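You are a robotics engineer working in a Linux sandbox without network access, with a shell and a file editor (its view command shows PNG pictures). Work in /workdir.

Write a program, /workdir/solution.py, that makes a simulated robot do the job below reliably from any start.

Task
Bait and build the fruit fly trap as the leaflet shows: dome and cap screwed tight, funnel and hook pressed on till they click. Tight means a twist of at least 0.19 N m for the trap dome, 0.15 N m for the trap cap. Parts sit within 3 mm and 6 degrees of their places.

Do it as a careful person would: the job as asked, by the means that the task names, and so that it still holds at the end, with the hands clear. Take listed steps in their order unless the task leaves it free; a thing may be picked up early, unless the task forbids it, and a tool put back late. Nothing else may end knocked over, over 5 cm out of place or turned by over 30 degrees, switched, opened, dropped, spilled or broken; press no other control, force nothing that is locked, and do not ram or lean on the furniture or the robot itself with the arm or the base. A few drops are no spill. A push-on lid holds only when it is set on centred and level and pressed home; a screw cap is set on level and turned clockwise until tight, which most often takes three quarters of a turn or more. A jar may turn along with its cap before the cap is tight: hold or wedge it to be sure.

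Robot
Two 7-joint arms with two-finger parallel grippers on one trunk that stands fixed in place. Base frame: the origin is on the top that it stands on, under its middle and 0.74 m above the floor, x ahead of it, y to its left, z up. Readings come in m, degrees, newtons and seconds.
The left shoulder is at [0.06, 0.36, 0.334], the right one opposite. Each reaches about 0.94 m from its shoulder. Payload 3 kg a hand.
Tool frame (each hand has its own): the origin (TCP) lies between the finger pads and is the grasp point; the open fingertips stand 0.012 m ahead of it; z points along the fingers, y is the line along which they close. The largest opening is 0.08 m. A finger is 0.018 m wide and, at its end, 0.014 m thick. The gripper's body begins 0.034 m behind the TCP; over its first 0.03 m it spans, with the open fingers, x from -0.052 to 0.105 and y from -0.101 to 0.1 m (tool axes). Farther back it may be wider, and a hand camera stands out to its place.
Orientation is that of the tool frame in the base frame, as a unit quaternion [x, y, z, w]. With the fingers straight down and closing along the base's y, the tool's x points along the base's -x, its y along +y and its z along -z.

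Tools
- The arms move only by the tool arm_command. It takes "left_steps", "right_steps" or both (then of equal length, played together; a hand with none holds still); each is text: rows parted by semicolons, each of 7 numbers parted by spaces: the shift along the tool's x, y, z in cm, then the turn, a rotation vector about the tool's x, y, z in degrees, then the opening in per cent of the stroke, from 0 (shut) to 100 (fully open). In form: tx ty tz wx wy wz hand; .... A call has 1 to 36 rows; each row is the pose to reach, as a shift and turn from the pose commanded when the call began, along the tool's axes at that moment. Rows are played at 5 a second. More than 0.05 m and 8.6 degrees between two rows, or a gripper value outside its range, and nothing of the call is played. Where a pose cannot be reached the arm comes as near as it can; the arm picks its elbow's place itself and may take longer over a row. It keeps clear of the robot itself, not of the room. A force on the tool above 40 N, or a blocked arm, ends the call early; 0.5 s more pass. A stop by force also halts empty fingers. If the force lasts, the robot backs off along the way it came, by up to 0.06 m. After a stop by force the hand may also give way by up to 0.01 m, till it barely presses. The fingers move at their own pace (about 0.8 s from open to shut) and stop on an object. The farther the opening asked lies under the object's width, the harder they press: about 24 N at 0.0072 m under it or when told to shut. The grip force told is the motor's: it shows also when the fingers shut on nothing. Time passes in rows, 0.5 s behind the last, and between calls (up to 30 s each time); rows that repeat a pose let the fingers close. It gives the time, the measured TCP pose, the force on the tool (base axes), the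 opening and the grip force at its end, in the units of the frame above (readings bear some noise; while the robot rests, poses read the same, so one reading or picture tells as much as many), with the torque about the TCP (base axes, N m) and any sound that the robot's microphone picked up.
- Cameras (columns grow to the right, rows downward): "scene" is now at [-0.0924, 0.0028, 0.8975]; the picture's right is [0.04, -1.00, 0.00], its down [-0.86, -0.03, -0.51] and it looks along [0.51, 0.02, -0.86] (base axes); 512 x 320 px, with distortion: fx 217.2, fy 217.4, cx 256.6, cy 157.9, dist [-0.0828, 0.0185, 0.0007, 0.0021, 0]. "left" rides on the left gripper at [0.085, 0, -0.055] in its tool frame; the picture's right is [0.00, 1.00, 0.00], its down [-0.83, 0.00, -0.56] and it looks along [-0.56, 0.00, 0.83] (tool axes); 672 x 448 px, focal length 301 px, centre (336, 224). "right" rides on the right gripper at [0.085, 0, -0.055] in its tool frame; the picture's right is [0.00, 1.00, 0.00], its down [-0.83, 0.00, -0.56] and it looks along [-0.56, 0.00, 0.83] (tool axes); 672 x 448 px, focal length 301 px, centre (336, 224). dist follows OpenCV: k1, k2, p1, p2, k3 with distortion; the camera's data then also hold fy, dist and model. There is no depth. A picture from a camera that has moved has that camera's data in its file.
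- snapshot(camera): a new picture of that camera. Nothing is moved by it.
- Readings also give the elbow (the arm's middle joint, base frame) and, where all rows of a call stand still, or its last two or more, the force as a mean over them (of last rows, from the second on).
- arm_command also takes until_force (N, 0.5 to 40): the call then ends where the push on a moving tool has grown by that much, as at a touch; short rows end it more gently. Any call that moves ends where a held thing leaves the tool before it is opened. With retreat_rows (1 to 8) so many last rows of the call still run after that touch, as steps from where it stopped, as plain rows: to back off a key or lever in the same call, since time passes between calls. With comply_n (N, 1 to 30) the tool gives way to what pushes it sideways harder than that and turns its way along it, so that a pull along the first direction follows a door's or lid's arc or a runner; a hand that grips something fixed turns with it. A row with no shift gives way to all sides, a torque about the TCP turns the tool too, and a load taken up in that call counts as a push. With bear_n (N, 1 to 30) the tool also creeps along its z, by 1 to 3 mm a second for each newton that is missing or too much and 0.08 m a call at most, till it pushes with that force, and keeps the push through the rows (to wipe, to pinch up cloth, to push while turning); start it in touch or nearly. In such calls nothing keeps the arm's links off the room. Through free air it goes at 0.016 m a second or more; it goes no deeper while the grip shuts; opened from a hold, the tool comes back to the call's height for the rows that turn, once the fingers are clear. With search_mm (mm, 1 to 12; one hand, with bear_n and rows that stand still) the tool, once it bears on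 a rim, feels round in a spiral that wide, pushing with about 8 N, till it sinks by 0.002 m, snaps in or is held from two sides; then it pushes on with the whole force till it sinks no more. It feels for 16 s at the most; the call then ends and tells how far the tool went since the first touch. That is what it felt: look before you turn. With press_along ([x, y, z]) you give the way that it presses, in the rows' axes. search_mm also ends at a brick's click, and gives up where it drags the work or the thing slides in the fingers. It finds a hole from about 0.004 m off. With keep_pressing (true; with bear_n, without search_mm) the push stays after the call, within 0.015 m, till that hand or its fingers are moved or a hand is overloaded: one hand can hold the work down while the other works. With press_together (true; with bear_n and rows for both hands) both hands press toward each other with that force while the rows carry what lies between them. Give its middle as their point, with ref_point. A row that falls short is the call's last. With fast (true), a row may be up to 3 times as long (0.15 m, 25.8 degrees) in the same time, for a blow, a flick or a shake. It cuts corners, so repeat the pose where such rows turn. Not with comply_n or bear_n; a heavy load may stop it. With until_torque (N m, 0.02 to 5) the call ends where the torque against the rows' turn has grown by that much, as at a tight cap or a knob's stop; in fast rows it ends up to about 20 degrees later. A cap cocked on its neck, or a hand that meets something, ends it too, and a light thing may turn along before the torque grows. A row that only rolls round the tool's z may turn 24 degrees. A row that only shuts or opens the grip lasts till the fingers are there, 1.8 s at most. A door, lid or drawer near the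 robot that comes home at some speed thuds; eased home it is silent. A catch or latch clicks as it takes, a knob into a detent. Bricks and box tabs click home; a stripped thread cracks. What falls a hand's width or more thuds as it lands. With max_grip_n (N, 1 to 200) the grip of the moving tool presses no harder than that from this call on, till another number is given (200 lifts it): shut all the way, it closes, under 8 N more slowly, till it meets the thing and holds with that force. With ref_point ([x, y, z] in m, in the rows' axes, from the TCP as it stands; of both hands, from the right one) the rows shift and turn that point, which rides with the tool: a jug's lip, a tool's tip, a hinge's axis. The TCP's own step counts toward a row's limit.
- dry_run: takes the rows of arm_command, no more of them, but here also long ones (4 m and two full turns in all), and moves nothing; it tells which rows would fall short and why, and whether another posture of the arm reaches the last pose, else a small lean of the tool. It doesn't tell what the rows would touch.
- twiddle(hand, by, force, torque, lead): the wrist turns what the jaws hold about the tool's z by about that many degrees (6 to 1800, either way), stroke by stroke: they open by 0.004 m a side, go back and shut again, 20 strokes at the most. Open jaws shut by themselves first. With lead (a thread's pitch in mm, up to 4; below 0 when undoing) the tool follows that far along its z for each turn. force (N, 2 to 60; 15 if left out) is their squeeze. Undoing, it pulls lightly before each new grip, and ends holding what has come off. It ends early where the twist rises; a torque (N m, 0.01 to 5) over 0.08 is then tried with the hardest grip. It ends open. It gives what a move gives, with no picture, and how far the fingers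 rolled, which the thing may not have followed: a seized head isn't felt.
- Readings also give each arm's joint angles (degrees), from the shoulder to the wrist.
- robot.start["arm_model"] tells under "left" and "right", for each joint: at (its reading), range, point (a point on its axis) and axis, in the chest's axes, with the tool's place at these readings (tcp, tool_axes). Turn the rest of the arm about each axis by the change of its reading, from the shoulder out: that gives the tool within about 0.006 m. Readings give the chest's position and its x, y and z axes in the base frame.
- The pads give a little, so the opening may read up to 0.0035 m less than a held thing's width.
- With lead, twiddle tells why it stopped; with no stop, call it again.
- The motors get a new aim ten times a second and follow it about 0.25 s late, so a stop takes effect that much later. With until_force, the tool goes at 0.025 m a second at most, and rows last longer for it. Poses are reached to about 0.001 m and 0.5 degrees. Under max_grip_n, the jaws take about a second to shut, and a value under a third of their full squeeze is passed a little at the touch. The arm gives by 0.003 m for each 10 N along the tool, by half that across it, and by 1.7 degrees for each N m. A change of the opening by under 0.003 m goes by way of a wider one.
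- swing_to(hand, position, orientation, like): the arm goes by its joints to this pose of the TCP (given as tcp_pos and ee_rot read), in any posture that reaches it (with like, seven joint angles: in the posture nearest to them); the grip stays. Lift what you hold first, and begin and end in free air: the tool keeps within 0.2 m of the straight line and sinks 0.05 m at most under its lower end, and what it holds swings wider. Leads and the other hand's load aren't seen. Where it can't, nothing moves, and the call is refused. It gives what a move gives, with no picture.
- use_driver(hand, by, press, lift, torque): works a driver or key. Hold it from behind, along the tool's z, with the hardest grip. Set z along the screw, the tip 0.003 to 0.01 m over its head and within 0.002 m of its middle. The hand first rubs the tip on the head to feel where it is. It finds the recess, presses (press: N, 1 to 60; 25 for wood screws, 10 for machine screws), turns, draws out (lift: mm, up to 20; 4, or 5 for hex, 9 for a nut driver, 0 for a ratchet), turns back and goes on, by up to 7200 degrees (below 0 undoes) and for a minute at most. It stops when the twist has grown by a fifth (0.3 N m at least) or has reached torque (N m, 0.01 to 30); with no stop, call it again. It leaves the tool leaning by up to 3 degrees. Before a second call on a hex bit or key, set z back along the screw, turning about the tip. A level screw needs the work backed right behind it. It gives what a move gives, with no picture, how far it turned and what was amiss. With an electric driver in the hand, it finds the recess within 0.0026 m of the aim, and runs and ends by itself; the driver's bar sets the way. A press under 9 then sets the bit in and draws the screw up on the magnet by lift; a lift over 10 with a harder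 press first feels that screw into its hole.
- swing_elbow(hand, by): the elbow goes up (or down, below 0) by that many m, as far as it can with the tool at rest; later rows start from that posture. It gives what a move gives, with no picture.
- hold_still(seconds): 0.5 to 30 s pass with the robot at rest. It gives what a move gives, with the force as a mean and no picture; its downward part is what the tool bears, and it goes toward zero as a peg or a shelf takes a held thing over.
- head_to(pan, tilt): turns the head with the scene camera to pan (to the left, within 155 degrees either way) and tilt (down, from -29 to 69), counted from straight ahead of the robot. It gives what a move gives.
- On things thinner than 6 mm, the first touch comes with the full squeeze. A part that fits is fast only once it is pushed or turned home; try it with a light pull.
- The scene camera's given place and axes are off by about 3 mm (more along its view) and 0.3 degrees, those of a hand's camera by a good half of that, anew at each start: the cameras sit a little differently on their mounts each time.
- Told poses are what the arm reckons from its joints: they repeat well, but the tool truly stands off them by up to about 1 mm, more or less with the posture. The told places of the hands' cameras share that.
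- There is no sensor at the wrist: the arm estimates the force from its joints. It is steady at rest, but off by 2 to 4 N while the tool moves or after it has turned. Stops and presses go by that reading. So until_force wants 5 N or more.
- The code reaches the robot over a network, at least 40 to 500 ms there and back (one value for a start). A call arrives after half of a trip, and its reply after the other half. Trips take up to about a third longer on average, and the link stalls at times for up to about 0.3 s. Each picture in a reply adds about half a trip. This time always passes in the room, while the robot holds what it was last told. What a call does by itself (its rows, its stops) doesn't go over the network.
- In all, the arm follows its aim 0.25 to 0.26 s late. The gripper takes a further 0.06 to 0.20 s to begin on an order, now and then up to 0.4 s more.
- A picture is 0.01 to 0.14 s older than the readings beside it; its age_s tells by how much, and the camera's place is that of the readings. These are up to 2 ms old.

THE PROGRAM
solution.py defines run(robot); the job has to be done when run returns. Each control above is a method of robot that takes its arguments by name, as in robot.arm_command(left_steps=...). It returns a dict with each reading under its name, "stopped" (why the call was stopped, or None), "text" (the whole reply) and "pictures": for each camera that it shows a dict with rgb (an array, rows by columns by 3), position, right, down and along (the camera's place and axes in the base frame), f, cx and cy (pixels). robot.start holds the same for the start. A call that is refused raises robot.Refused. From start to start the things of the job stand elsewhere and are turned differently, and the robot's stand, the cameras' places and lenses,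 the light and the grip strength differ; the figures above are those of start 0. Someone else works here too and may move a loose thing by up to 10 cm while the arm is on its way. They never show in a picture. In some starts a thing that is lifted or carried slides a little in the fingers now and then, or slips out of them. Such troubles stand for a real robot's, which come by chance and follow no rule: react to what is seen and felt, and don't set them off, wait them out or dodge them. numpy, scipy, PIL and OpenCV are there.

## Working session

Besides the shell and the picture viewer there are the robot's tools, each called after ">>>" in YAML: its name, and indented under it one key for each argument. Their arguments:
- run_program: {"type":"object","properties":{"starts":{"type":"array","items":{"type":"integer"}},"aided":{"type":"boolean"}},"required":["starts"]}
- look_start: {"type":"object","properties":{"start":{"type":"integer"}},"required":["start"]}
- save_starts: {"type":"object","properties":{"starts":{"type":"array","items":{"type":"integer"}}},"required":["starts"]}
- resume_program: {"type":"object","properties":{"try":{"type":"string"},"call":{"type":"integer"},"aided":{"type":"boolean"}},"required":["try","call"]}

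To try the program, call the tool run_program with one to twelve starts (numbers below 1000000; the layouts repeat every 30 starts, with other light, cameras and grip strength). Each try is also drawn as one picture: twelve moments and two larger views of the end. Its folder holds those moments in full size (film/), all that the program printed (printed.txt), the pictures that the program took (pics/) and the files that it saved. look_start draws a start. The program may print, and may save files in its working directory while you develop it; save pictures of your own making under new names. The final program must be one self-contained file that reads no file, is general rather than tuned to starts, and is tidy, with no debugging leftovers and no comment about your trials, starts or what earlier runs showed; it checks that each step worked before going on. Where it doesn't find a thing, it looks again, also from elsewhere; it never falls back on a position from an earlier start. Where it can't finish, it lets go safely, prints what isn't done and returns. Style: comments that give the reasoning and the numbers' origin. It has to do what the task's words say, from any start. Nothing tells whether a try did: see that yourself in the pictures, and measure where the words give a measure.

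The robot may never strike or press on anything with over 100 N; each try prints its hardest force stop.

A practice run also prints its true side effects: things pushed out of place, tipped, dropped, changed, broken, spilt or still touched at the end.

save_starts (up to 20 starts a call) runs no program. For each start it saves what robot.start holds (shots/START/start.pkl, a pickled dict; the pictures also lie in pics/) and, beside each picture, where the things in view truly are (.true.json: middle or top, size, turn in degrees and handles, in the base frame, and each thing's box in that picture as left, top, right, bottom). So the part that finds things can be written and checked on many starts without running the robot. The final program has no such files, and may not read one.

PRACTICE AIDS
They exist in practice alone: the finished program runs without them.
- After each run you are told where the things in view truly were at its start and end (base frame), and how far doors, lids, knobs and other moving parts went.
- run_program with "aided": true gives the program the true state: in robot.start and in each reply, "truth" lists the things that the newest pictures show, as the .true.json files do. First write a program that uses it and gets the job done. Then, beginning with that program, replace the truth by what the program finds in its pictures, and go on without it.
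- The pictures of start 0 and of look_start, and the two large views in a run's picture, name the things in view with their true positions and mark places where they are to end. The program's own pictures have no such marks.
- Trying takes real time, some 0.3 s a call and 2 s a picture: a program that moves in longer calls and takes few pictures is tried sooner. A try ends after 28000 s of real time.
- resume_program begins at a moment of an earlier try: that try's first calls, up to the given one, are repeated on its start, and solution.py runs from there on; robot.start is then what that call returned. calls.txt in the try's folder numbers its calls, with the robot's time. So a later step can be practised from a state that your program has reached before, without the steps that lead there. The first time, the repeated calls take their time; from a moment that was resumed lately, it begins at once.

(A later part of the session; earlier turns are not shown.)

```bash
cd /workdir; cat src/30_vision.py
```

```text
# ------------------------------------------------------------------ vision

# The hand camera's given place in the tool frame; its axes are right, down and along.
MOUNT = Pose((0.085, 0, -0.0546), np.transpose([(0, 1, 0), (-0.8267, 0, -0.5627), (-0.5627, 0, 0.8267)]))

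# A finger's cross sections, as its own camera shows them: (z, inner y, outer y) in mm, with y
# counted outward from the pad's face. It is 18 to 21 mm wide.
FINGER = np.array([(12, 0, 14), (-4, 0, 16), (-5, 7, 18), (-20, 13, 26), (-40, 13, 27)]) * MM
FINGER_HALF_WIDTH = 10 * MM


def ramp(values, low, high):
    return np.clip((values - low) / (high - low), 0, 1)


def blur(image, sigma):
    return cv2.GaussianBlur(image, (0, 0), sigma)


def shade(image):
    """How far each pixel lies under the median of the 300 pixels round it."""
    return cv2.resize(median_filter(image[8::16, 8::16], 19), image.shape[::-1]) - image


def sample(image, pixels):
    """Bilinear samples at pixel places (..., 2); a pixel's middle is at +0.5."""
    grid = (pixels - 0.5).astype(np.float32).reshape(-1, pixels.shape[-2], 2)
    values = np.concatenate([cv2.remap(image, grid[i:i + 30000], None, cv2.INTER_LINEAR,
                                       borderMode=cv2.BORDER_REPLICATE) for i in range(0, len(grid), 30000)])
    return values.reshape(pixels.shape[:-1] + image.shape[2:])


@dataclass
class Drawing:
    """The edges that a part would show in one picture."""
    points: np.ndarray      # in the base frame
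    normals: np.ndarray     # in the picture; outward on the outline
    outline: np.ndarray     # which points border on the background
    share: float            # how much of the part is in view


class View:
    """One picture of a hand camera, with the place it was taken from."""

    def __init__(self, picture, tool, mount, gap):
        self.tool, self.camera = tool, tool @ mount
        self.focal, self.centre = picture["f"], np.array([picture["cx"], picture["cy"]])
        self.rgb = np.asarray(picture["rgb"], np.float32)
        self.size = self.rgb.shape[:2]
        # In logarithms an edge is as strong in shade as in light; the offset calms the grain of black.
        self.log = np.log(self.rgb + 20)
        self.maps = {}
        mask = np.zeros(self.size, np.uint8)
        for side in (-1, 1):
            for pair in zip(FINGER, FINGER[1:]):
                corners = [(x, side * (gap / 2 + y), z) for z, *ys in pair for y in ys
                           for x in (-FINGER_HALF_WIDTH, FINGER_HALF_WIDTH)]
                self.fill(mask, tool(corners))
        mask[[0, -1]] = mask[:, [0, -1]] = 1
        self.free = 1 - cv2.dilate(mask, np.ones((7, 7), np.uint8)).astype(np.float32)

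    def project(self, points):
        local = self.camera.local(points)
        return self.centre + self.focal * local[..., :2] / np.maximum(local[..., 2:], 0.01)

    def pixel(self, point):
        """How much one pixel spans at that point."""
        return max(self.camera.local(point)[2], 0.03) / self.focal

    def sees(self, points):
        return sample(self.free, self.project(np.atleast_2d(points))) > 0.5

    def fill(self, mask, points):
        corners = np.round((self.project(points) - 0.5) * 8).astype(np.int32)
        cv2.fillConvexPoly(mask, cv2.convexHull(corners), 1, shift=3)

    def silhouette(self, shape, pose):
        mask = np.zeros(self.size, np.uint8)
        rings = pose(shape.corners[:24 * len(shape.section)]).reshape(-1, 24, 3)
        for pair in zip(rings, np.roll(rings, -1, 0)):
            self.fill(mask, np.vstack(pair))
        if len(shape.wire):
            line = np.round((self.project(pose(shape.wire)) - 0.5) * 8).astype(np.int32)
            width = max(1, int(2 * shape.WIRE / self.pixel(pose(shape.wire.mean(0)))))
            cv2.polylines(mask, [line], False, 1, width, shift=3)
        return mask

    def draw(self, shape, pose, others=()):
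        """The part's edges, without those behind the fingers or the others (shape, pose)."""
        eye = self.camera.p
        points, tangents = shape.edges(pose.local(eye), 3 * self.pixel(pose(shape.middle)))
        points, tangents = pose(points), tangents @ pose.R.T
        seen = self.sees(points)
        share = seen.mean()
        for other, place in others:
            seen &= ~other.hides(place.local(points), place.local(eye))
        pixels = self.project(points)
        normals = unit(self.project(points + 1e-4 * tangents) - pixels)[:, ::-1] * (1, -1)
        mask = self.silhouette(shape, pose) * 255
        lean = (sample(mask, pixels - 1.5 * normals).astype(int) - sample(mask, pixels + 1.5 * normals)) / 255
        normals[lean < 0] *= -1
        return Drawing(points[seen], normals[seen], np.abs(lean[seen]) > 0.6, share)

    def slopes(self, sigma):
        """Products of the colour slopes (xx, xy, yy), scaled so that a step reads as its height."""
        if sigma not in self.maps:
            smooth = blur(self.log, sigma) * 2.5 * np.hypot(sigma, 0.8)
            dx, dy = (cv2.Scharr(smooth.astype(np.float32), -1, *d, scale=1 / 32) for d in ((1, 0), (0, 1)))
            self.maps[sigma] = np.dstack([(dx * dx).mean(2), (dx * dy).mean(2), (dy * dy).mean(2)])
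        return self.maps[sigma]

    def contrast(self, pixels, normals, sigma):
        """The step across edges with these normals; edges that run another way count for nothing."""
        xx, xy, yy = np.moveaxis(sample(self.slopes(sigma), pixels), -1, 0)
        nx, ny = np.moveaxis(normals.astype(np.float32), -1, 0)
        across = nx * nx * xx + 2 * nx * ny * xy + ny * ny * yy
        return np.sqrt(np.maximum(across - 2 * (xx + yy - across), 0))

    def tint(self, colour):
        """Two maps: how well a pixel suits that colour, and a value that falls by 1 at such a part's outline."""
        if colour not in self.maps:
            r, g, b = np.moveaxis(np.log(blur(self.rgb, 0.8) + 8), -1, 0)
            light = np.max([r, g, b], 0)
            grey = ramp(np.abs(g - r), 0.35, 0.2) * ramp(g - b, 0.9, 0.6)
            if colour == "yellow":      # log(G/B): the bowl 0.9 and more, the board 0.1
                maps = ramp(g - b, 0.5, 0.9), (g - b) / 0.5
            elif colour == "red":       # log(R/G): the stick about 1, the board 0.1
                maps = ramp(r - g, 0.3, 0.55) * ramp(g - b, 0.8, 0.5), (r - g) / 0.4
            elif colour == "green":     # log(G/R): 0.2 in glare up to 0.9, the board -0.1
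                maps = ramp(g - r, 0.05, 0.15), (g - r) / 0.2
            elif colour == "black":     # darker or, where it shines, at least greyer than its surroundings
                vivid = light + 1.5 * blur(light - np.min([r, g, b], 0), 0.8)
                maps = ramp(shade(vivid), 0.1, 0.3) * grey, -vivid / 0.25
            elif colour == "clear":     # a milky haze over what lies behind
                maps = ramp(np.abs(g - r), 0.4, 0.2) * ramp(g - b, 1.2, 0.8), np.min([r, g, b], 0) / 0.15
            else:                       # speckled: tan, with slopes that run every way
                xx, xy, yy = np.moveaxis(blur(self.slopes(0.6), 1.5), -1, 0)
                grain = np.sqrt(np.maximum((xx + yy) / 2 - np.hypot((xx - yy) / 2, xy), 0))
                warm = blur(r - b, 1.5)
                tan = ramp(warm, 0.03, 0.12) * ramp(warm, 0.8, 0.6) * ramp(blur(g - r, 1.5), 0.08, 0)
                suits = ramp(grain, 0.03, 0.08) * tan * ramp(blur(shade(light), 2.5), 0.45, 0.2)
                maps = cv2.morphologyEx(suits, cv2.MORPH_CLOSE, np.ones((11, 11))), grain / 0.03
            self.maps[colour] = np.dstack(maps).astype(np.float32)
        return self.maps[colour]

    def rate(self, shape, pose, shifts=np.zeros((1, 3)), step=0, others=()):
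        """From 0 to 1, how well the picture shows the part at each shift (a step apart) of that pose."""
        drawing = self.draw(shape, pose, others)
        if drawing.outline.sum() < 6:
            return np.zeros(len(shifts))
        coarse = step / self.pixel(pose.p)
        sigma = 0.6 if coarse < 1.5 else 1.2 if coarse < 3 else 2.4 if coarse < 6 else 4.8
        some = slice(None, None, 1 + len(drawing.points) // 200)
        normals, outline = drawing.normals[some], drawing.outline[some]
        pixels = self.project(drawing.points[some] + shifts[:, None])
        edges = edginess(self.contrast(pixels, normals, sigma))
        across = (1.5 + sigma / 2) * normals * outline[:, None]
        inside, outside = (sample(self.tint(shape.colour), pixels + side * across) for side in (-1, 1))
        edges = np.where(outline, edges * ramp(inside[..., 1] - outside[..., 1], -0.7, 0.7).clip(0.4), edges)
        weights = np.where(outline, 2, 1) * sample(self.free, pixels) + 1e-6
        in_view = ramp(drawing.share * (weights > 0.5).mean(1), 0.15, 0.4)
        # A third of a glossy part may mirror the window and lose its colour.
        return np.average(edges, 1, weights) * ramp(np.average(inside[..., 0], 1, weights), 0.1, 0.65) * in_view

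    def likeness(self, earlier, shape, pose):
        """From -1 to 1, how well the part's pattern matches that in an earlier picture, within 4 pixels."""
        x, y, w, h = cv2.boundingRect(cv2.erode(self.silhouette(shape, pose), np.ones((19, 19))))
        now, then = (blur(view.log.mean(2), 0.8) - blur(view.log.mean(2), 3) for view in (self, earlier))
        around = then[y - 4:y + h + 4, x - 4:x + w + 4]
        return cv2.matchTemplate(around, now[y:y + h, x:x + w], cv2.TM_CCOEFF_NORMED).max()

    def pull(self, drawing, reach):
        """For each drawn point: how far along its normal the nearest real edge is, and how sure."""
        offsets = np.arange(-2.5 * reach - 1, 2.5 * reach + 1.01, 0.25)
        normals = drawing.normals[:, None]
        steps = self.contrast(self.project(drawing.points)[:, None] + offsets[:, None] * normals, normals, 0.6)
        steps = cv2.GaussianBlur(steps, (9, 1), 1.5)
        crest = (steps >= np.roll(steps, 1, 1)) & (steps > np.roll(steps, -1, 1))
        crest[:, [0, -1]] = False
        votes = crest * edginess(steps) * np.exp(-0.5 * (offsets / reach) ** 2)
        return offsets[votes.argmax(1)], votes.max(1)

    def leverage(self, drawing, motions):
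        """Pixels by which each drawn point moves along its normal for one unit of each motion."""
        pixels = self.project(drawing.points)
        return np.stack([((self.project(m(0.1)(drawing.points)) - pixels) * drawing.normals).sum(1) / 0.1
                         for m in motions], 1)


def edginess(contrast):
    """0 to 1; the board's own mottle makes steps of up to about 0.05, a part's edge 0.15 and more."""
    return contrast ** 2 / (contrast ** 2 + 0.1 ** 2)


def slide(direction):
    """A way that a pose may change, counted in mm."""
    return lambda amount: Pose(direction * amount * MM)


def swivel(axis, pivot):
    """A way that a pose may change, counted in degrees."""
    return lambda amount: Pose().turned(turn(axis, amount), pivot)


def moved(pose, motions, amounts):
    for motion, amount in zip(motions, amounts):
        pose = motion(amount) @ pose
    return pose


def solve(leverage, offsets, weights, damping=0.3):
    weighted = leverage.T * weights
    return np.linalg.solve(weighted @ leverage + damping * np.eye(len(weighted)), weighted @ offsets)


LEVEL = (slide(X), slide(Y))


def refine(views, shape, pose, motions=LEVEL, others=()):
    """Draw the part's edges onto the pictures' own, by the motions allowed."""
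    for reach in (1.5, 1.5, 1, 1, 0.8, 0.8):
        drawn = [(view, view.draw(shape, pose, others)) for view in views]
        rows = [(view.leverage(d, motions), *view.pull(d, reach)) for view, d in drawn if len(d.points)]
        if not rows:
            break
        pose = moved(pose, motions, solve(*map(np.concatenate, zip(*rows))))
    return pose


def rating_of(match):
    return match[0]


def rate(views, shape, pose, shifts=np.zeros((1, 3)), step=0, others=()):
    return np.mean([view.rate(shape, pose, shifts, step, others) for view in views], 0)


def ranked(views, shape, poses, directions, reach, step, others=()):
    """Each pose at its best shift on a grid along the directions: (rating, pose), the best first."""
    shifts, matches = lattice(step, *((d, reach) for d in directions)), []
    for pose in poses:
        ratings = rate(views, shape, pose, shifts, step, others)
        matches.append((ratings.max(), pose + shifts[ratings.argmax()] * (ratings.max() > 0)))
    return sorted(matches, key=rating_of, reverse=True)


def nudge(views, shape, pose, directions, axes, others=()):
    """Turn a roughly placed part about the axes, by ever smaller angles, while that suits the pictures."""
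    for degrees in (10, 7, 4, 2):
        step = max(0.3 * degrees * MM, views[0].pixel(pose.p))
        poses = [pose.turned(turn(vector, 1), pose(shape.middle))
                 for vector in lattice(degrees, *((axis, degrees) for axis in axes))]
        pose = ranked(views, shape, poses, directions, 2 * step, step, others)[0][1]
    return pose


def home_in(views, shape, pose, directions, reach, motions, others=()):
    """Ever finer grids along the directions, down to under a pixel, and then the fit of the edges."""
    pixel = views[0].pixel(pose(shape.middle))
    while True:
        step = max(reach / 4, 0.8 * pixel)
        pose = ranked(views, shape, [pose], directions, reach, step, others)[0][1]
        reach = 1.2 * step
        if step < pixel:
            break
    pose = refine(views, shape, pose, motions, others)
    return rate(views, shape, pose, others=others)[0], pose


def fit_resting(views, shape, pose, others=()):
    """The fine fit of a part that rests on a level surface: (rating, pose)."""
    if pose.tilt > 1 or len(shape.wire):
        pose = nudge(views, shape, pose, (X, Y), (Z,), others)
    return home_in(views, shape, pose, (X, Y), 3 * MM, (*LEVEL, swivel(Z, pose(shape.middle))), others)


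def fit_free(views, shape, pose, reach, others=()):
    """The fine fit of a part that may lean any way; it takes pictures from two sides: (rating, pose)."""
    motions = [slide(d) for d in (X, Y, Z)] + [swivel(d, pose(shape.middle)) for d in (X, Y, Z)]
    return home_in(views, shape, pose, (X, Y, Z), reach, motions, others)


def scan(view, shape, spots, standing=True, others=()):
    """Look for the part on the board, within 20 mm of any of the spots: (rating, pose)."""
    sharp = view.slopes(1.2)[..., ::2].sum(2) > 0.1 ** 2
    suits = cv2.dilate(view.tint(shape.colour)[..., 0] * sharp * view.free, np.ones((5, 5)))
    rests, found = shape.rests(standing), []
    for spot in spots:
        middle = shape.resting(rests[0], spot)(shape.middle)
        near = view.project(middle + lattice(4 * MM, (X, 20 * MM), (Y, 20 * MM)))
        if (sample(suits, near) > 0.6).sum() < 4:
            continue
        poses = [shape.resting(R, spot) for R in rests]
        rating, pose = ranked([view], shape, poses, (X, Y), 20 * MM, max(2 * MM, 2.2 * view.pixel(middle)))[0]
        # Two things cannot be in one place: such a match is a look-alike.
        if all(length(pose(shape.middle) - place(other.middle)) > other.radius
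               for other, place in others if other.colour == shape.colour):
            found.append((rating, pose))
    found = [fit_resting([view], shape, pose, others) for _, pose in sorted(found, key=rating_of)[-4:]]
    return max(found, key=rating_of, default=(0, None))


def locate(views, shape, middle, level, others):
    """The pose of a part whose middle is known to about 12 mm, however it is turned: (rating, pose)."""
    rests = [shape.resting(R, middle, level) for standing in (True, False) for R in shape.rests(standing)]
    rough = ranked(views, shape, rests, (X, Y), 15 * MM, 2.5 * MM, others)
    rating, pose = max((fit_resting(views, shape, pose, others) for _, pose in rough[:4]), key=rating_of)
    leaning = [Pose(middle - R @ shape.middle, R) for R in shape.leans()]
    leaning = [pose] + [pose for _, pose in ranked(views, shape, leaning, (X, Y, Z), 12 * MM, 4 * MM, others)[:4]]
    leaning = [nudge(views, shape, pose, (X, Y, Z), pose.R.T[:3 if len(shape.wire) else 2], others)
               for pose in leaning]
    best = max((fit_free(views, shape, pose, MM, others) for pose in leaning), key=rating_of)
    # More freedom always fits a little better, and a good deal better on the tablet's speckles.
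    return best if best[0] > rating + (0.25 if shape is TABLET else 0.08) else (rating, pose)


def calibrate(views, shape, poses, others=()):
    """Where the camera truly sits on its hand, and where the part stands.

    The views go round the part, so an error of the mount turns with the hand and the part's place
    does not. Each view keeps the edges of its own fit; the mount is then moved till all agree.
    """
    seen = []
    for view, pose in zip(views, poses):
        drawing = view.draw(shape, pose, others)
        offsets, weights = view.pull(drawing, 1)
        edge = view.project(drawing.points) + offsets[:, None] * drawing.normals
        seen.append((view, pose.local(drawing.points), drawing.normals, edge, np.sqrt(weights)))
    start = np.mean([pose.p for pose in poses], 0) * (1, 1, 0) + BOARD * Z

    def settle(v):
        return MOUNT @ Pose(v[:3] * MM, turn(v[3:6], 1)), Pose(start + (v[6] * X + v[7] * Y) * MM)

    def misfit(v):
        mount, place = settle(v)
        parts = [v[:3] / 1.5, v[3:6] / 0.1]     # the mount is known to about 2 mm and 0.2 degrees
        for view, points, normals, edge, weights in seen:
            view.camera = view.tool @ mount
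            parts.append(weights * ((view.project(place(points)) - edge) * normals).sum(1) / 3)
        return np.concatenate(parts)

    best = least_squares(misfit, np.zeros(8)).x
    misfit(best)
    return settle(best)
```

```bash
cd /workdir; cat src/40_hand.py src/50_bench.py
```

```text
# ------------------------------------------------------------------ motion

STROKE = 80 * MM        # the fingers' largest opening
PAD = 4 * MM            # the pads' middle lies this far ahead of the TCP
FREE_AIR = 0.26         # from here up a slanted hand clears the trap, which is 0.17 m high without its hook


class Mishap(Exception):
    """A step did not go as it should; the text says what was seen or felt."""


class Cramped(Mishap):
    """The hand finds no room to look at a place."""


class Lost(Exception):
    """Trying again will not help."""


def attitude(yaw, pitch=0):
    """Fingers down with the camera looking toward heading yaw; pitch raises the camera's side."""
    return turn(Z, yaw) @ turn(Y, pitch) @ np.diag([-1.0, 1, -1])


class Hand:
    """One arm with its gripper and camera, moved by poses in the base frame."""

    def __init__(self, robot, side, sounds):
        self.robot, self.side, self.reply = robot, side, robot.start
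        self.sounds = sounds        # the clicks ("snap") and their undoing ("pop") heard so far
        self.sign = 1 if side == "left" else -1
        self.shoulder = np.array([0.06, 0.36 * self.sign, 0.334])
        self.aim = self.pose        # rows count from the commanded pose, so that is kept here
        self.opening = min(self.gap, STROKE)
        self.mount, self.calibrated = MOUNT, False
        self.load = self.hold = None    # the part in the fingers, and its pose in the tool frame
        self.grasp_view = None          # the picture from just before the fingers closed on it
        self.promised = self.aim        # the last pose that passed a dry run
        self.barred = []                # poses that the hand has failed to get to all the same

    def read(self, name):
        return self.reply[f"{self.side}_{name}"]

    @property
    def pose(self):
        return Pose(self.read("tcp_pos"), Rotation.from_quat(self.read("ee_rot")).as_matrix())

    @property
    def gap(self):
        return self.read("finger_gap")

    def easy_yaw(self, place):
        """The yaw at which the last joint is in the middle of its range of 164 degrees either way."""
        return heading(place - self.shoulder) - 45 * self.sign

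    def twist(self, pose):
        return wrap(heading(pose.R[:, 1]) - 90 - self.easy_yaw(pose(-0.2 * Z)))

    def strain(self, wrist):
        """Zero where the arm works well. It folds up at 0.3 m from its shoulder, and is straight at 0.8."""
        span = length(flat(wrist - self.shoulder))
        return 5 * max(0.34 - span, 0) + max(span - 0.62, 0)

    def path(self, start, goal, pace=0.04, swing=8):
        """Poses at most pace m and swing degrees apart, turning the way round that the wrist can."""
        ends = []
        for pose in (start, goal):
            yaw = self.easy_yaw(pose(-0.2 * Z)) + self.twist(pose)
            ends.append([*pose.p, yaw, *turn_vector(attitude(yaw).T @ pose.R)])
        change = np.subtract(*ends)
        count = int(max(length(change[:3]) / pace, (abs(change[3]) + length(change[4:])) / swing)) + 1
        return [Pose(v[:3], attitude(v[3]) @ turn(v[4:], 1)) for v in np.linspace(*ends, count + 1)[1:]]

    def rows(self, poses):
        rows, last = [], np.zeros(3)
        for step in (self.aim.inverse() @ pose for pose in poses):
            vector = turn_vector(step.R)    # past half a turn it flips, and the hand would go back round
            last = min(vector, vector - 360 * unit(vector), key=lambda v: length(v - last))
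            rows.append(" ".join(f"{v:.4f}" for v in (*step.p * 100, *last, 100 * self.opening / STROKE)))
        return {f"{self.side}_steps": "; ".join(rows)}

    def play(self, poses, **options):
        """Go through the poses. True if a touch that the options ask for ended it."""
        for first in range(0, len(poses), 20):      # 20 rows turn by less than half a turn
            batch = poses[first:first + 20]
            self.reply = self.robot.arm_command(**self.rows(batch), **options)
            for line in self.reply["text"].splitlines():
                self.sounds += re.findall("snap|pop", line) if line.startswith("heard") else []
            stopped, short = self.reply["stopped"], "out of reach" in self.reply["text"]
            self.aim = self.pose if stopped or short or "bear_n" in options else batch[-1]
            if stopped and "asked" in stopped:
                return True
            if stopped:
                raise Mishap(f"the {self.side} arm stopped: {stopped}")
            if short and length(self.pose.p - batch[-1].p) > 5 * MM:
                self.barred.append(self.promised)
                raise Mishap(f"the {self.side} arm fell short of its pose")
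        return False

    def reaches(self, goal, crossing=None):
        """Whether the arm gets there, crossing at that height, and back up over the trap's, by a dry run."""
        if any(length(goal.p - bad.p) < 0.01 and length(turn_vector(goal.R.T @ bad.R)) < 10 for bad in self.barred):
            return False
        up, over = (pose.at_height(crossing or max(self.aim.p[2], goal.p[2] + 0.06)) for pose in (self.aim, goal))
        back = goal + 0.05 * unit(Z - goal.axis)
        poses = [up, *self.path(up, over, 0.06, 16), goal, back, back.at_height(max(back.p[2], FREE_AIR))]
        if "every row is in reach" not in self.robot.dry_run(**self.rows(poses))["text"]:
            DEBUG("dry", goal)
            return False
        self.promised = goal
        return True

    @property
    def wound_up(self):
        """The arm picks its elbow's place itself, and over many moves that may drift far to one side."""
        joints = self.read("joint angles")
        return max(abs(joints[2]), abs(joints[4])) > 45

    def withdraw(self):
        """Go up, then away from the other arm without turning, and there take up an easy posture."""
        home = np.array([0.38, 0.03 * self.sign, 0.38])
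        DEBUG("unwind", self.side, self.read("joint angles"))
        away = unit(flat(self.aim.p - self.shoulder * (1, -1, 1)))
        for aside in (0, 0.012, 0.012, 0.02):   # the other arm's shoulder may overhang the hand
            with suppress(Mishap):
                self.move(self.aim + aside * away)
                self.move(self.aim.at_height(home[2]))
            if self.aim.p[2] > FREE_AIR - 0.02:
                break
        else:
            return
        with suppress(Mishap):      # as far as the arm gets
            self.move(Pose(home, self.aim.R))
        self.reply = self.robot.swing_to(
            hand=self.side, position=home.tolist(), like=[45, 0, 0, 120, 0, 60, -45],   # the elbow straight up
            orientation=Rotation.from_matrix(attitude(self.easy_yaw(home))).as_quat().tolist())
        self.aim = self.pose
        DEBUG("unwound", self.read("joint angles"))

    def move(self, goal, pace=0.04):
        """The last pose is given twice, so that the arm has settled when it is read."""
        self.play(self.path(self.aim, goal, pace) + [goal])

    def move_exactly(self, goal, pace=0.02):
        """The arm settles a little off its aim; half of that error is fed back, as all of it would hunt."""
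        for _ in range(4):
            self.move(goal, pace)
            off, askew = self.pose.p - goal.p, turn_vector(self.pose.R @ goal.R.T)
            if length(flat(off)) < 0.3 * MM and abs(off[2]) < 0.6 * MM and length(askew) < 0.4:
                break
            self.aim = Pose(goal.p + off / 2, turn(askew, 0.5) @ goal.R)

    def feel(self, shift, force=7):
        """Go slowly by the shift, or till it pushes. The force reading is off by up to 4 N on the way."""
        return self.play(self.path(self.aim, self.aim + shift, 2.5 * MM), until_force=force)

    def open(self, width):
        self.opening, self.load = min(width, STROKE), None
        self.play([self.aim])

    def close(self, squeeze):
        self.opening = 0
        self.play([self.aim], max_grip_n=squeeze)

    def still_holds(self):
        """Given time, fingers that have lost their part shut further than the thinnest part allows."""
        self.reply = self.robot.hold_still(seconds=2)
        return self.gap > 3 * MM

    def torque(self):
        """The mean torque about the upright, at rest."""
        self.reply = self.robot.hold_still(seconds=1)
        return self.read("torque")[2]

    def look(self):
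        picture = self.robot.snapshot(camera=self.side)["pictures"][self.side]
        return View(picture, self.pose, self.mount, self.gap)

    def vantage(self, point, distance, yaw, pitch=0):
        """The tool's pose from which its camera looks straight at the point."""
        R = attitude(yaw, pitch)
        return Pose(point - R @ MOUNT(distance * Z), R)


# --------------------------------------------------- what stands in the way

def box(xs, ys, zs, spacing):
    """Points on the faces of a box given by its spans in mm."""
    axes = [np.linspace(a, b, int(abs(b - a) / spacing) + 2) for a, b in (xs, ys, zs)]
    grid = np.stack(np.meshgrid(*axes, indexing="ij"), -1)
    faces = np.ones(grid.shape[:3], bool)
    faces[1:-1, 1:-1, 1:-1] = False
    return grid[faces] * MM


# The hand without its fingers, in the tool frame, as the other hand's camera shows it.
HAND_BODY = np.vstack([
    box((-20, 20), (-102, 102), (-34, -140), 9),    # the gripper
    box((-52, -20), (-17, 17), (-44, -80), 9),      # the block on its back
    box((20, 112), (-22, 22), (-66, -95), 12),      # the camera and its strut
    box((76, 98), (-22, 22), (-47, -66), 9),
    box((-46, 46), (-46, 46), (-105, -150), 20),    # the wrist
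    box((-60, 60), (-60, 60), (-150, -290), 30)])


def hand_points(opening):
    rows = np.linspace(12 * MM, -34 * MM, 17)
    inner, outer = (np.interp(-rows, -FINGER[:, 0], FINGER[:, k]) for k in (1, 2))
    fingers = [(x * 9.5 * MM, side * (opening / 2 + y), z)
               for z, a, b in zip(rows, inner, outer) for y in np.linspace(a, b, 4)
               for x in (-1, -0.5, 0, 0.5, 1) for side in (-1, 1)]
    return np.vstack([fingers, HAND_BODY])


# The blocks that keep the bowl from turning, taken as a whole ring, and the rings that the slim parts stand in.
FIXTURE = Shape("fixture", "grey", [(56, 0), (76, 0), (76, 13), (56, 13)])
HOLDERS = {shape: Shape("holder", "grey", [(inner, 0), (outer, 0), (outer, top), (inner, top)])
           for shape, inner, outer, top in ((BASKET, 15.3, 19.6, 9), (STICK, 11, 15.6, 9), (HOOK, 3.8, 8.6, 12))}
# The space that a lost part may take up if it is caught askew on the rim of its seat.
UNSEEN = {shape: Shape("unseen", "clear", np.array([(0, 0), (1, 0), (1, 1), (0, 1)])
                       * (shape.radius / MM + 20, shape.height / MM + 10))
          for shape in (FUNNEL, TABLET, DOME, BASKET, STICK, CAP, HOOK)}


class Bench:
    """Where things were last seen, and how much room that leaves for a hand."""
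    HALF_SIZE = 0.18, 0.45      # of the board, which has the bowl's fixture in its middle

    def __init__(self, bowl):
        self.frame = Pose(flat(bowl.p))     # the board's; x points away from the bowl's well
        self.things = {BOWL: bowl, FIXTURE: bowl}

    def others(self, *shapes):
        return [(shape, pose) for shape, pose in self.things.items() if shape not in shapes]

    def spots(self, step, margin):
        return self.frame(lattice(step, (X, self.HALF_SIZE[0] + margin), (Y, self.HALF_SIZE[1] + margin)))

    def level(self, spot):
        """The height of the bowl's floor, of the board or of the table, whichever is at that spot."""
        local = flat(self.frame.local(spot))
        if length(local) < BOWL.radius:
            return BOARD + 4 * MM
        return BOARD if np.all(np.abs(local[:2]) < self.HALF_SIZE) else 0

    def room(self, points, *ignored):
        """The least distance from these points to anything that stands on or around the board.

        What lies beyond the board is kept clear of unseen: at its ends things up to 0.16 m high, and
        behind it the leaflet's stand, which is 0.27 m high and leans back by one in three.
        """
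        x, y, z = self.frame.local(points).T
        behind = np.maximum(self.HALF_SIZE[0] + 0.015 + z / 3 - x, z - 0.28)
        beside = np.maximum(self.HALF_SIZE[1] + 0.02 + z / 2 - np.abs(y), z - 0.16)
        room = min(behind.min(), beside.min(), Shape.MARGIN)
        for shape, pose in self.others(*ignored):
            near = np.abs(points - pose(shape.middle)).max(1) < np.hypot(shape.radius, shape.height / 2) + room
            if near.any():
                room = min(room, shape.distance(pose.local(points[near])))
        return room

    def crossing(self, hand, goal):
        """The lowest height at which the hand and its load pass 12 mm clear of everything on the way."""
        points = hand_points(hand.gap)
        if hand.load:
            points = np.vstack([points, hand.hold(hand.load.corners)])
        for height in np.arange(0, 0.3, 0.01) + max(hand.aim.p[2], goal.p[2]):
            swept = (pose(points) for pose in hand.path(hand.aim.at_height(height), goal.at_height(height), 0.015))
            if height > 0.33 or all(min(self.room(s), s[:, 2].min() - BOARD) > 12 * MM for s in swept):
                break
        return height

    def travel(self, hand, goal):
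        """Up, across and down."""
        height = self.crossing(hand, goal)
        up, over = hand.aim.at_height(height), goal.at_height(height)
        pace = 0.02 if hand.load else 0.045     # 0.1 m/s with a part, so that it is not jolted
        legs = ((hand.aim, up), (up, over), (over, goal))
        hand.play([pose for leg in legs for pose in hand.path(*leg, pace)] + [goal])
```

```bash
cd /workdir; sed -n 1,350p src/60_job.py
```

```text
# ----------------------------------------------------------------- the job

@dataclass(frozen=True)
class Step:
    """One picture of the leaflet. Lengths in m; heights in the trap count from the bowl's foot."""
    shape: Shape
    guides: tuple           # the parts whose axis it has to meet
    mouth: float            # where its foot meets their rim
    seat: float             # where its foot belongs
    release: float          # where its foot is when the way down ends
    grip: float             # the pads' middle over its foot, when it stands
    width: float            # its width there
    waist: tuple            # the same two for taking it from the side
    spare: float = 20 * MM  # how much wider the fingers open in the trap
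    pitch: float = 0        # the tool's slant, in degrees
    squeeze: float = 22     # N; at this the pads slip at about 0.5 N m, which spares the threads
    clicks: bool = False
    thread: float = 0       # how far it sinks in a turn
    torque: float = 0       # N m that the task calls tight

    @property
    def inside(self):
        """Below this its foot has passed the rim. Pushing on the rim, the hand reads up to 2.5 mm low."""
        return max(self.mouth - 4 * MM, self.release + 1.4 * MM)


def in_mm(*values):
    return tuple(v * MM for v in values)


STEPS = (
    # Opened any wider, the fingers would touch the bowl's rim.
    Step(FUNNEL, (BOWL,), *in_mm(28, 18, 18, 11, 40.4), in_mm(8, 40.4), spare=6 * MM, clicks=True),
    # The well is so near the wall that the fingers have to slant in and may barely open.
    Step(TABLET, (BOWL,), *in_mm(10, 4, 7.5, 18.5, 18), in_mm(11, 18), spare=2.6 * MM, pitch=20, squeeze=14),
    Step(DOME, (BOWL,), *in_mm(50, 42, 45, 76, 37.8), in_mm(79, 37.8), thread=4 * MM, torque=0.19),
    Step(BASKET, (DOME,), *in_mm(130, 92, 93, 50, 29.2), in_mm(25, 28.8)),
    # It is let go when the fingertips are 2 mm over the basket, and slides down the rest.
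    Step(STICK, (BASKET,), *in_mm(142, 96, 111, 41, 21), in_mm(32, 21)),
    Step(CAP, (DOME, BASKET), *in_mm(130, 120, 124.4, 16, 44.6), in_mm(14, 44.6), thread=3.5 * MM, torque=0.15),
    # By the top of its bow, which then lies in the grooves of the pads.
    Step(HOOK, (CAP,), *in_mm(158, 148, 148, 76, 5), in_mm(24, 13.8), spare=50 * MM, clicks=True),
)
WELL_PLACE = np.array(in_mm(-36, 0, 4))     # in the bowl, which shares the board's axes
SEEN = 0.48     # parts rate 0.55 and more where they are, and look-alikes about 0.3
GLIMPSED = 0.3  # enough in the trap, whose shade halves the contrast and which holds no look-alikes


class Looker:
    """Keeps track of where things are, with the camera of the hand that is at work."""

    def __init__(self, robot):
        self.sounds = []
        self.hands = [Hand(robot, side, self.sounds) for side in ("left", "right")]
        self.hand = None        # the one at work; the other is parked
        self.bench = None
        self.trap_views = None  # the working hand's last pictures of the trap, while nothing has touched it
        self.built = [BOWL]     # the parts that make up the trap so far

    def fits(self, tool, opening, *ignored):
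        """The room round the working hand in that pose; below zero if its arm cannot take the pose."""
        hand = self.hand
        if abs(hand.twist(tool)) > 145 or hand.strain(tool(-0.2 * Z)) > 0.16:
            return -1
        return self.bench.room(tool(hand_points(opening)), *ignored)

    def employ(self, place):
        """Give the work to the hand that reaches the place best, and park the other."""
        best = min(self.hands, key=lambda hand: hand.strain(place) + 0.05 * (hand is not self.hand))
        if best is not self.hand:
            self.park(next(hand for hand in self.hands if hand is not best))
            self.hand, self.trap_views = best, None
        if not best.calibrated:
            self.calibrate()

    def park(self, hand):
        if hand.wound_up:
            hand.withdraw()
        self.bench.travel(hand, Pose((0.38, 0.68 * hand.sign, 0.34), attitude(0)))

    def peer(self, point, distance, sides, pitch=10):
        """Pictures of the point by the working hand, from each side (in degrees) near which it finds room."""
        for side in sides:
            hand = self.hand
            yaw = hand.easy_yaw(point) + side * hand.sign
            for lean, extra, more in product((0, -25, 25), (0, 0.04, 0.08, 0.14), (0, 25, -25, 50, -50, 80, -80)):
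                pose = hand.vantage(point, distance + extra, yaw + more, pitch + lean)
                if self.fits(pose, hand.gap) > 12 * MM and hand.reaches(pose, self.bench.crossing(hand, pose)):
                    self.bench.travel(hand, pose)
                    yield hand.look()
                    break

    def circle(self, point, distance, sides, pitch=10):
        """The same, where it takes two sides at least to tell the depth."""
        views = list(self.peer(point, distance, sides, pitch))
        if len(views) < 2:
            raise Cramped("there is no room to look from")
        return views

    def survey(self):
        """Both hands look down on the table in front of the robot, from more places if anything is missing."""
        for hand in self.hands:     # first up, since a hand may start right over the leaflet
            hand.move(hand.aim.at_height(0.35))
            hand.move(Pose((0.42, 0.24 * hand.sign, 0.35), attitude(0)))
        table = lattice(0.04, (X, 0.2), (Y, 0.6)) + 0.38 * X
        ratings = {step.shape: GLIMPSED for step in STEPS}      # even a doubtful part is worth keeping clear of
        for y, z, pitch in ((0.24, 0.26, 20), (0.18, 0.33, 10), (0.4, 0.33, 25)):
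            views = []
            for hand in self.hands:
                hand.move(Pose((0.4, y * hand.sign, z), attitude(0, pitch)))
                views.append(hand.look())
            if self.bench is None:
                rating, bowl = max((scan(view, BOWL, table) for view in views), key=rating_of)
                if rating < SEEN:
                    continue
                self.bench = Bench(Pose(bowl.p))
            for shape, view in product([shape for shape in ratings if ratings[shape] < SEEN], views):
                rating, pose = scan(view, shape, self.bench.spots(0.04, -0.02))
                if rating > ratings[shape]:
                    DEBUG("survey", shape, rating, pose)
                    ratings[shape], self.bench.things[shape] = rating, pose
                    if shape in HOLDERS:
                        self.bench.things[HOLDERS[shape]] = Pose(flat(pose.p) + Z * BOARD)
            if min(ratings.values()) >= SEEN:
                break
        if self.bench is None:
            raise Lost("the bowl is nowhere to be seen")

    def calibrate(self):
        """Three pictures round the bowl give the camera's true place, the bowl's, and its well's side."""
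        bench = self.bench
        bowl, others = bench.things[BOWL], bench.others(BOWL, FIXTURE)
        views = self.circle(bowl(BOWL.middle), 0.17, (-90, 0, 90), 0)
        poses = [home_in([view], BOWL, bowl, (X, Y, Z), 8 * MM, (*LEVEL, slide(Z)), others)[1] for view in views]
        self.hand.mount, bowl = calibrate(views, BOWL, poses, others)
        self.hand.calibrated, self.trap_views = True, None if DOME in self.built else views
        bench.things[BOWL] = bench.things[FIXTURE] = bowl
        if self.built == [BOWL]:
            bench.frame = Pose(flat(bowl.p), well_side(views, bowl))

    def inspect(self, shape, expected, reach=3 * MM):
        """Measure a part in the trap from two sides, near where it is expected: (rating, pose)."""
        bench, others = self.bench, self.bench.others(shape, FIXTURE)
        if shape is TABLET:     # the bowl's wall hides it from one side
            views = self.circle(expected(Z * shape.height), 0.15, (110, 0, -110))
            return home_in(views, FACE, expected, (X, Y, Z), reach, (*LEVEL, slide(Z)), others)
        if self.trap_views is None:
            top = max([expected.p[2] + shape.height] + [bench.things[part].p[2] + part.height for part in self.built])
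            self.trap_views = self.circle(bench.things[BOWL].at_height(top - 0.02).p, 0.16, (45, 125))
        return fit_free(self.trap_views, shape, expected, reach, others)

    def find_seat(self, step):
        """The pose that the part has to take, from the parts that guide it as the working hand sees them.

        Each arm is off by up to 1 mm in its own way, and the bowl has that much play in its fixture.
        """
        places = []
        for guide in step.guides:
            rating, pose = self.inspect(guide, self.bench.things[guide])
            DEBUG("guide", guide, rating, pose)
            if rating > 0.2 and pose.tilt < 6:
                places.append(pose(Z * (BOARD + step.mouth - pose.p[2])))
        bowl = self.bench.things[BOWL]
        if not places and length(flat(self.bench.things[step.shape].p - bowl.p)) < 0.02:
            places = [bowl.p]       # the part itself covers them
        if not places:
            raise Mishap(f"the {step.guides[0].name} is not seen in its place")
        return self.seat(step, np.mean(places, 0))

    def seat(self, step, axis):
        """The part's pose in the finished trap, whose axis goes through that point."""
        seat = Pose(flat(axis) + Z * (BOARD + step.seat), self.bench.frame.R)
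        if step.shape is HOOK:      # its bow in line with the bowl's lugs, as the leaflet draws it
            return seat @ Pose(R=turn(Z, 90))
        return seat @ Pose(flat(WELL_PLACE)) if step.shape is TABLET else seat

    def seated(self, step, seat):
        """The part's pose if it is seen upright in its seat, all the way down or not; else None."""
        self.bench.things[step.shape] = seat
        rating, pose = self.inspect(step.shape, seat, 6 * MM)
        DEBUG("seated", step.shape, rating, pose, (pose.p - seat.p) / MM, pose.tilt)
        # The loose parts have up to 2.5 mm of play in their seats, and the measure adds to that.
        if rating > GLIMPSED and length(flat(pose(step.shape.middle) - seat.p)) < 4.5 * MM and pose.tilt < 7:
            return pose
        return None

    def follow(self, view, *skipped):
        """Someone may have moved any loose part: keep up with those that stood in this picture."""
        bench = self.bench
        for shape, pose in bench.others(*self.built, FIXTURE, *HOLDERS.values(), *skipped):
            others = bench.others(shape, FIXTURE)
            if view.sees(pose(shape.corners)).all() and scan(view, shape, [pose.p], True, others)[0] < 0.25:
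                rating, now = scan(view, shape, pose.p + lattice(0.04, (X, 0.12), (Y, 0.12)), True, others)
                DEBUG("follow", shape, rating, now)
                if rating > SEEN:
                    bench.things[shape] = now

    def guesses(self, shape, last):
        """Places where the part's middle may be: where it was, round about there, and all over the table."""
        bench = self.bench
        if last[2] < BOARD + shape.height:
            yield last
        stations = sorted(bench.frame(lattice(0.2, (Y, 0.4))), key=lambda point: length(point - last))
        for point in [flat(last), *stations]:
            self.employ(point)
            spots = [spot for spot in bench.spots(0.04, 0.08) if length(spot - point) < 0.24]
            for view in self.peer(point, 0.33, (90, 0, -90), 20):
                for standing in (True, False):
                    rating, pose = scan(view, shape, spots, standing, bench.others(shape, FIXTURE))
                    DEBUG("scan", shape, rating, pose, standing)
                    if rating > 0.8 * SEEN:
                        yield pose(shape.middle)
                        spots = [spot for spot in spots if length(flat(spot - pose(shape.middle))) > 0.03]

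    def measure(self, shape, middle):
        """Look for the part at that place, from three sides: (rating, pose)."""
        bench = self.bench
        bench.things[shape] = Pose(middle - shape.middle)   # so that the hand keeps clear of it
        self.employ(middle)
        views = self.circle(middle, 0.13 + 1.5 * shape.radius, (90, 0, -90))
        rating, pose = locate(views, shape, middle, bench.level(middle), bench.others(shape, FIXTURE))
        DEBUG("measure", shape, rating, pose, heading(pose.R[:, 0]))
        if shape.reversible and pose.tilt > 90:
            pose = pose.turned(turn(pose.R[:, 0], 180), pose(shape.middle))
        return rating, pose

    def find_in_trap(self, step, seat):
        """The part's pose if it is in its seat or caught on the rim of that; else None."""
        shape = step.shape
        self.employ(seat.p)
        rim = self.bench.things[UNSEEN[shape]] = seat.at_height(BOARD + step.mouth)
        pose = self.seated(step, seat)
        if pose and pose.p[2] - BOARD < step.release + 2 * MM:
            return pose
        matches = self.inspect(shape, seat, 6 * MM), self.measure(shape, rim(shape.middle) - 4 * MM * Z)
        rating, pose = max(matches, key=rating_of)
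        return pose if rating > GLIMPSED and pose.p[2] > seat.p[2] - 6 * MM else None

    def find(self, step):
        """The pose of a part that is not, or may not be, where it was."""
        shape, bench = step.shape, self.bench
        last = bench.things.get(shape, bench.things[BOWL])(shape.middle)
        seat = self.seat(step, bench.things[BOWL].p)
        if shape in bench.things and length(flat(last - seat.p)) < 0.04 and (pose := self.find_in_trap(step, seat)):
            return pose
        for middle in self.guesses(shape, last):
            with suppress(Cramped):
                rating, pose = self.measure(shape, middle)
                if rating > SEEN:
                    return pose
        raise Lost(f"the {shape.name} is nowhere to be seen")


def well_side(views, bowl):
    """The bowl's axes, from where on its floor the ring of the well shows."""
    def support(yaw):
        pose = bowl @ Pose(R=turn(Z, yaw)) @ Pose(WELL_PLACE)
        drawn = [(view, view.draw(WELL, pose, [(BOWL, bowl)])) for view in views]
        return np.concatenate([edginess(view.contrast(view.project(d.points), d.normals, 1.2))
                               for view, d in drawn if len(d.points)] + [np.zeros(10)]).mean()

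    yaw = max(range(0, 360, 3), key=support)
    yaw = max(yaw + np.arange(-2, 2.1, 0.4), key=support)
    DEBUG("well", yaw, support(yaw))
    return turn(Z, yaw)


@dataclass
class Grasp:
    tool: Pose
    width: float        # the part's, between the pads
    cost: float         # how much room (m) it is worth to do without this grasp
    opening: float = 0


class Handler(Looker):
    """Takes parts, carries them and lowers them."""

    def direct_grasps(self, step, pose, seat):
        """The grasps with which the part can go straight into its seat."""
        if step.shape is HOOK:      # it has room all round up there, so it may be held from any side
            for tool, width, hold in self.cross_grasps(step, pose):
                seated = seat @ hold.inverse()
                if self.fits(seated, width + 20 * MM, HOOK, CAP) > 5 * MM and self.hand.reaches(seated):
                    yield Grasp(tool, width, (0.3 * angle(seated.axis, -Z) + 0.1 * angle(tool.axis, -Z)) * MM)
        elif pose.tilt < 7:
            for yaw in (*range(-180, 180, 15), heading(self.bench.frame.p - pose.p)):   # the last, for in the bowl
                R = attitude(yaw, step.pitch)
                # Held aslant, a part would swivel into the groove down the pads' middle, so it goes beside that.
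                tool = Pose(pose(Z * step.grip) - R @ (Z * PAD + X * 6.5 * MM * bool(step.pitch)), R)
                yield Grasp(tool, step.width, abs(yaw) * 0.04 * MM)

    def detour_grasps(self, step, pose):
        """The grasps with which it can be put down elsewhere; the more upright, the better."""
        for tool, width, hold in self.cross_grasps(step, pose):
            lean = (setting_down(step.shape, hold) @ hold).tilt
            yield Grasp(tool, width, (0.6 * lean + 0.1 * angle(tool.axis, -Z) + 20 * abs(tool.R[2, 1])) * MM)
        if abs(pose.tilt - 90) < 15 and step.shape.height < 0.06:   # by its two ends, just to move it
            middle = pose(step.shape.middle) + Z * (PAD + 2 * MM)
            for yaw in heading(pose.axis) + np.array([-90, 90]):
                yield Grasp(Pose(middle, attitude(yaw)), step.shape.height, 70 * MM)

    def cross_grasps(self, step, pose):
        """All grasps across the part's axis that keep the hand off the board: (tool, width, hold)."""
        shape, level = step.shape, self.bench.level(pose.p)
        ends = [pose] + [pose.turned(turn(pose.R[:, 0], 180), pose(shape.middle))] * shape.reversible
        across = unit(np.cross(Z, pose.axis)) if 7 < pose.tilt < 173 else pose.R[:, 1]
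        (height, width), rolls = step.waist, range(0, 360, 10)
        if shape is HOOK and pose.tilt < 30:
            (height, width), rolls, across = (step.grip, step.width), (0, 180), pose.R[:, 1]
        for end, roll, pitch in product(ends, rolls, range(-48, 65, 16)):
            y = turn(pose.axis, roll) @ across
            if abs(y[2]) > 0.45:
                continue
            z = unit(y * y[2] - Z)
            R = turn(y, pitch) @ np.transpose([np.cross(y, z), y, z])
            # The axis passes 4 mm beside the pads' middle, where their two grooves cross.
            beside = np.cross(y, end.axis) * np.clip(3 * np.cross(y, end.axis) @ R[:, 2], -1, 1)
            tool = Pose(end(Z * height) - PAD * R[:, 2] - 4 * MM * beside, R)
            lift = max(level + 1.5 * MM - tool(hand_points(width + 20 * MM))[:, 2].min(), 0)
            if lift < 3.5 * MM:
                yield tool + Z * lift, width, (tool + Z * lift).inverse() @ end

    def choose(self, shape, grasps):
        """The best of the grasps that the hand has room to come down to, or None."""
        hand, pose, options = self.hand, self.bench.things[shape], []
        for grasp, spare in product(grasps, in_mm(30, 12, 6, 3)):
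            opening = grasp.width + spare
            way = [grasp.tool + Z * up for up in (0, 0.012, 0.03)]
            room = min(self.fits(tool, opening, shape) for tool in way)
            beside = (shape.distance(pose.local(tool(hand_points(opening)))) for tool in way)
            if room > 0.5 * MM and min(beside) > min(2 * MM, spare / 3):
                merit = min(room, 12 * MM) + 5 * min(room, 4 * MM) + spare / 4 - grasp.cost
                options.append((merit, replace(grasp, opening=opening)))
        options = [grasp for _, grasp in sorted(options, key=rating_of, reverse=True)]
        return next((grasp for grasp in options[:40] if hand.reaches(grasp.tool)), None)

    def take(self, step, grasp):
        """Grip the part. It is looked at from above and again between the fingers, as it may be moved any time."""
        shape, hand, bench = step.shape, self.hand, self.bench
        pose, others = bench.things[shape], bench.others(shape, FIXTURE)
        clear = pose(shape.corners)[:, 2].max() + 22 * MM - grasp.tool.p[2]
        hand.open(grasp.opening)
        bench.travel(hand, grasp.tool + Z * (clear + 0.03))
        view = hand.look()
        rating, seen = home_in([view], shape, pose, (X, Y), 10 * MM, LEVEL, others)
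        DEBUG("over", shape, rating, seen, "yaw", heading(grasp.tool.R[:, 1]) - 90, "pitch", np.degrees(np.arcsin(grasp.tool.R[2, 0])), grasp.opening / MM)
        if rating < 0.7 * SEEN:
```

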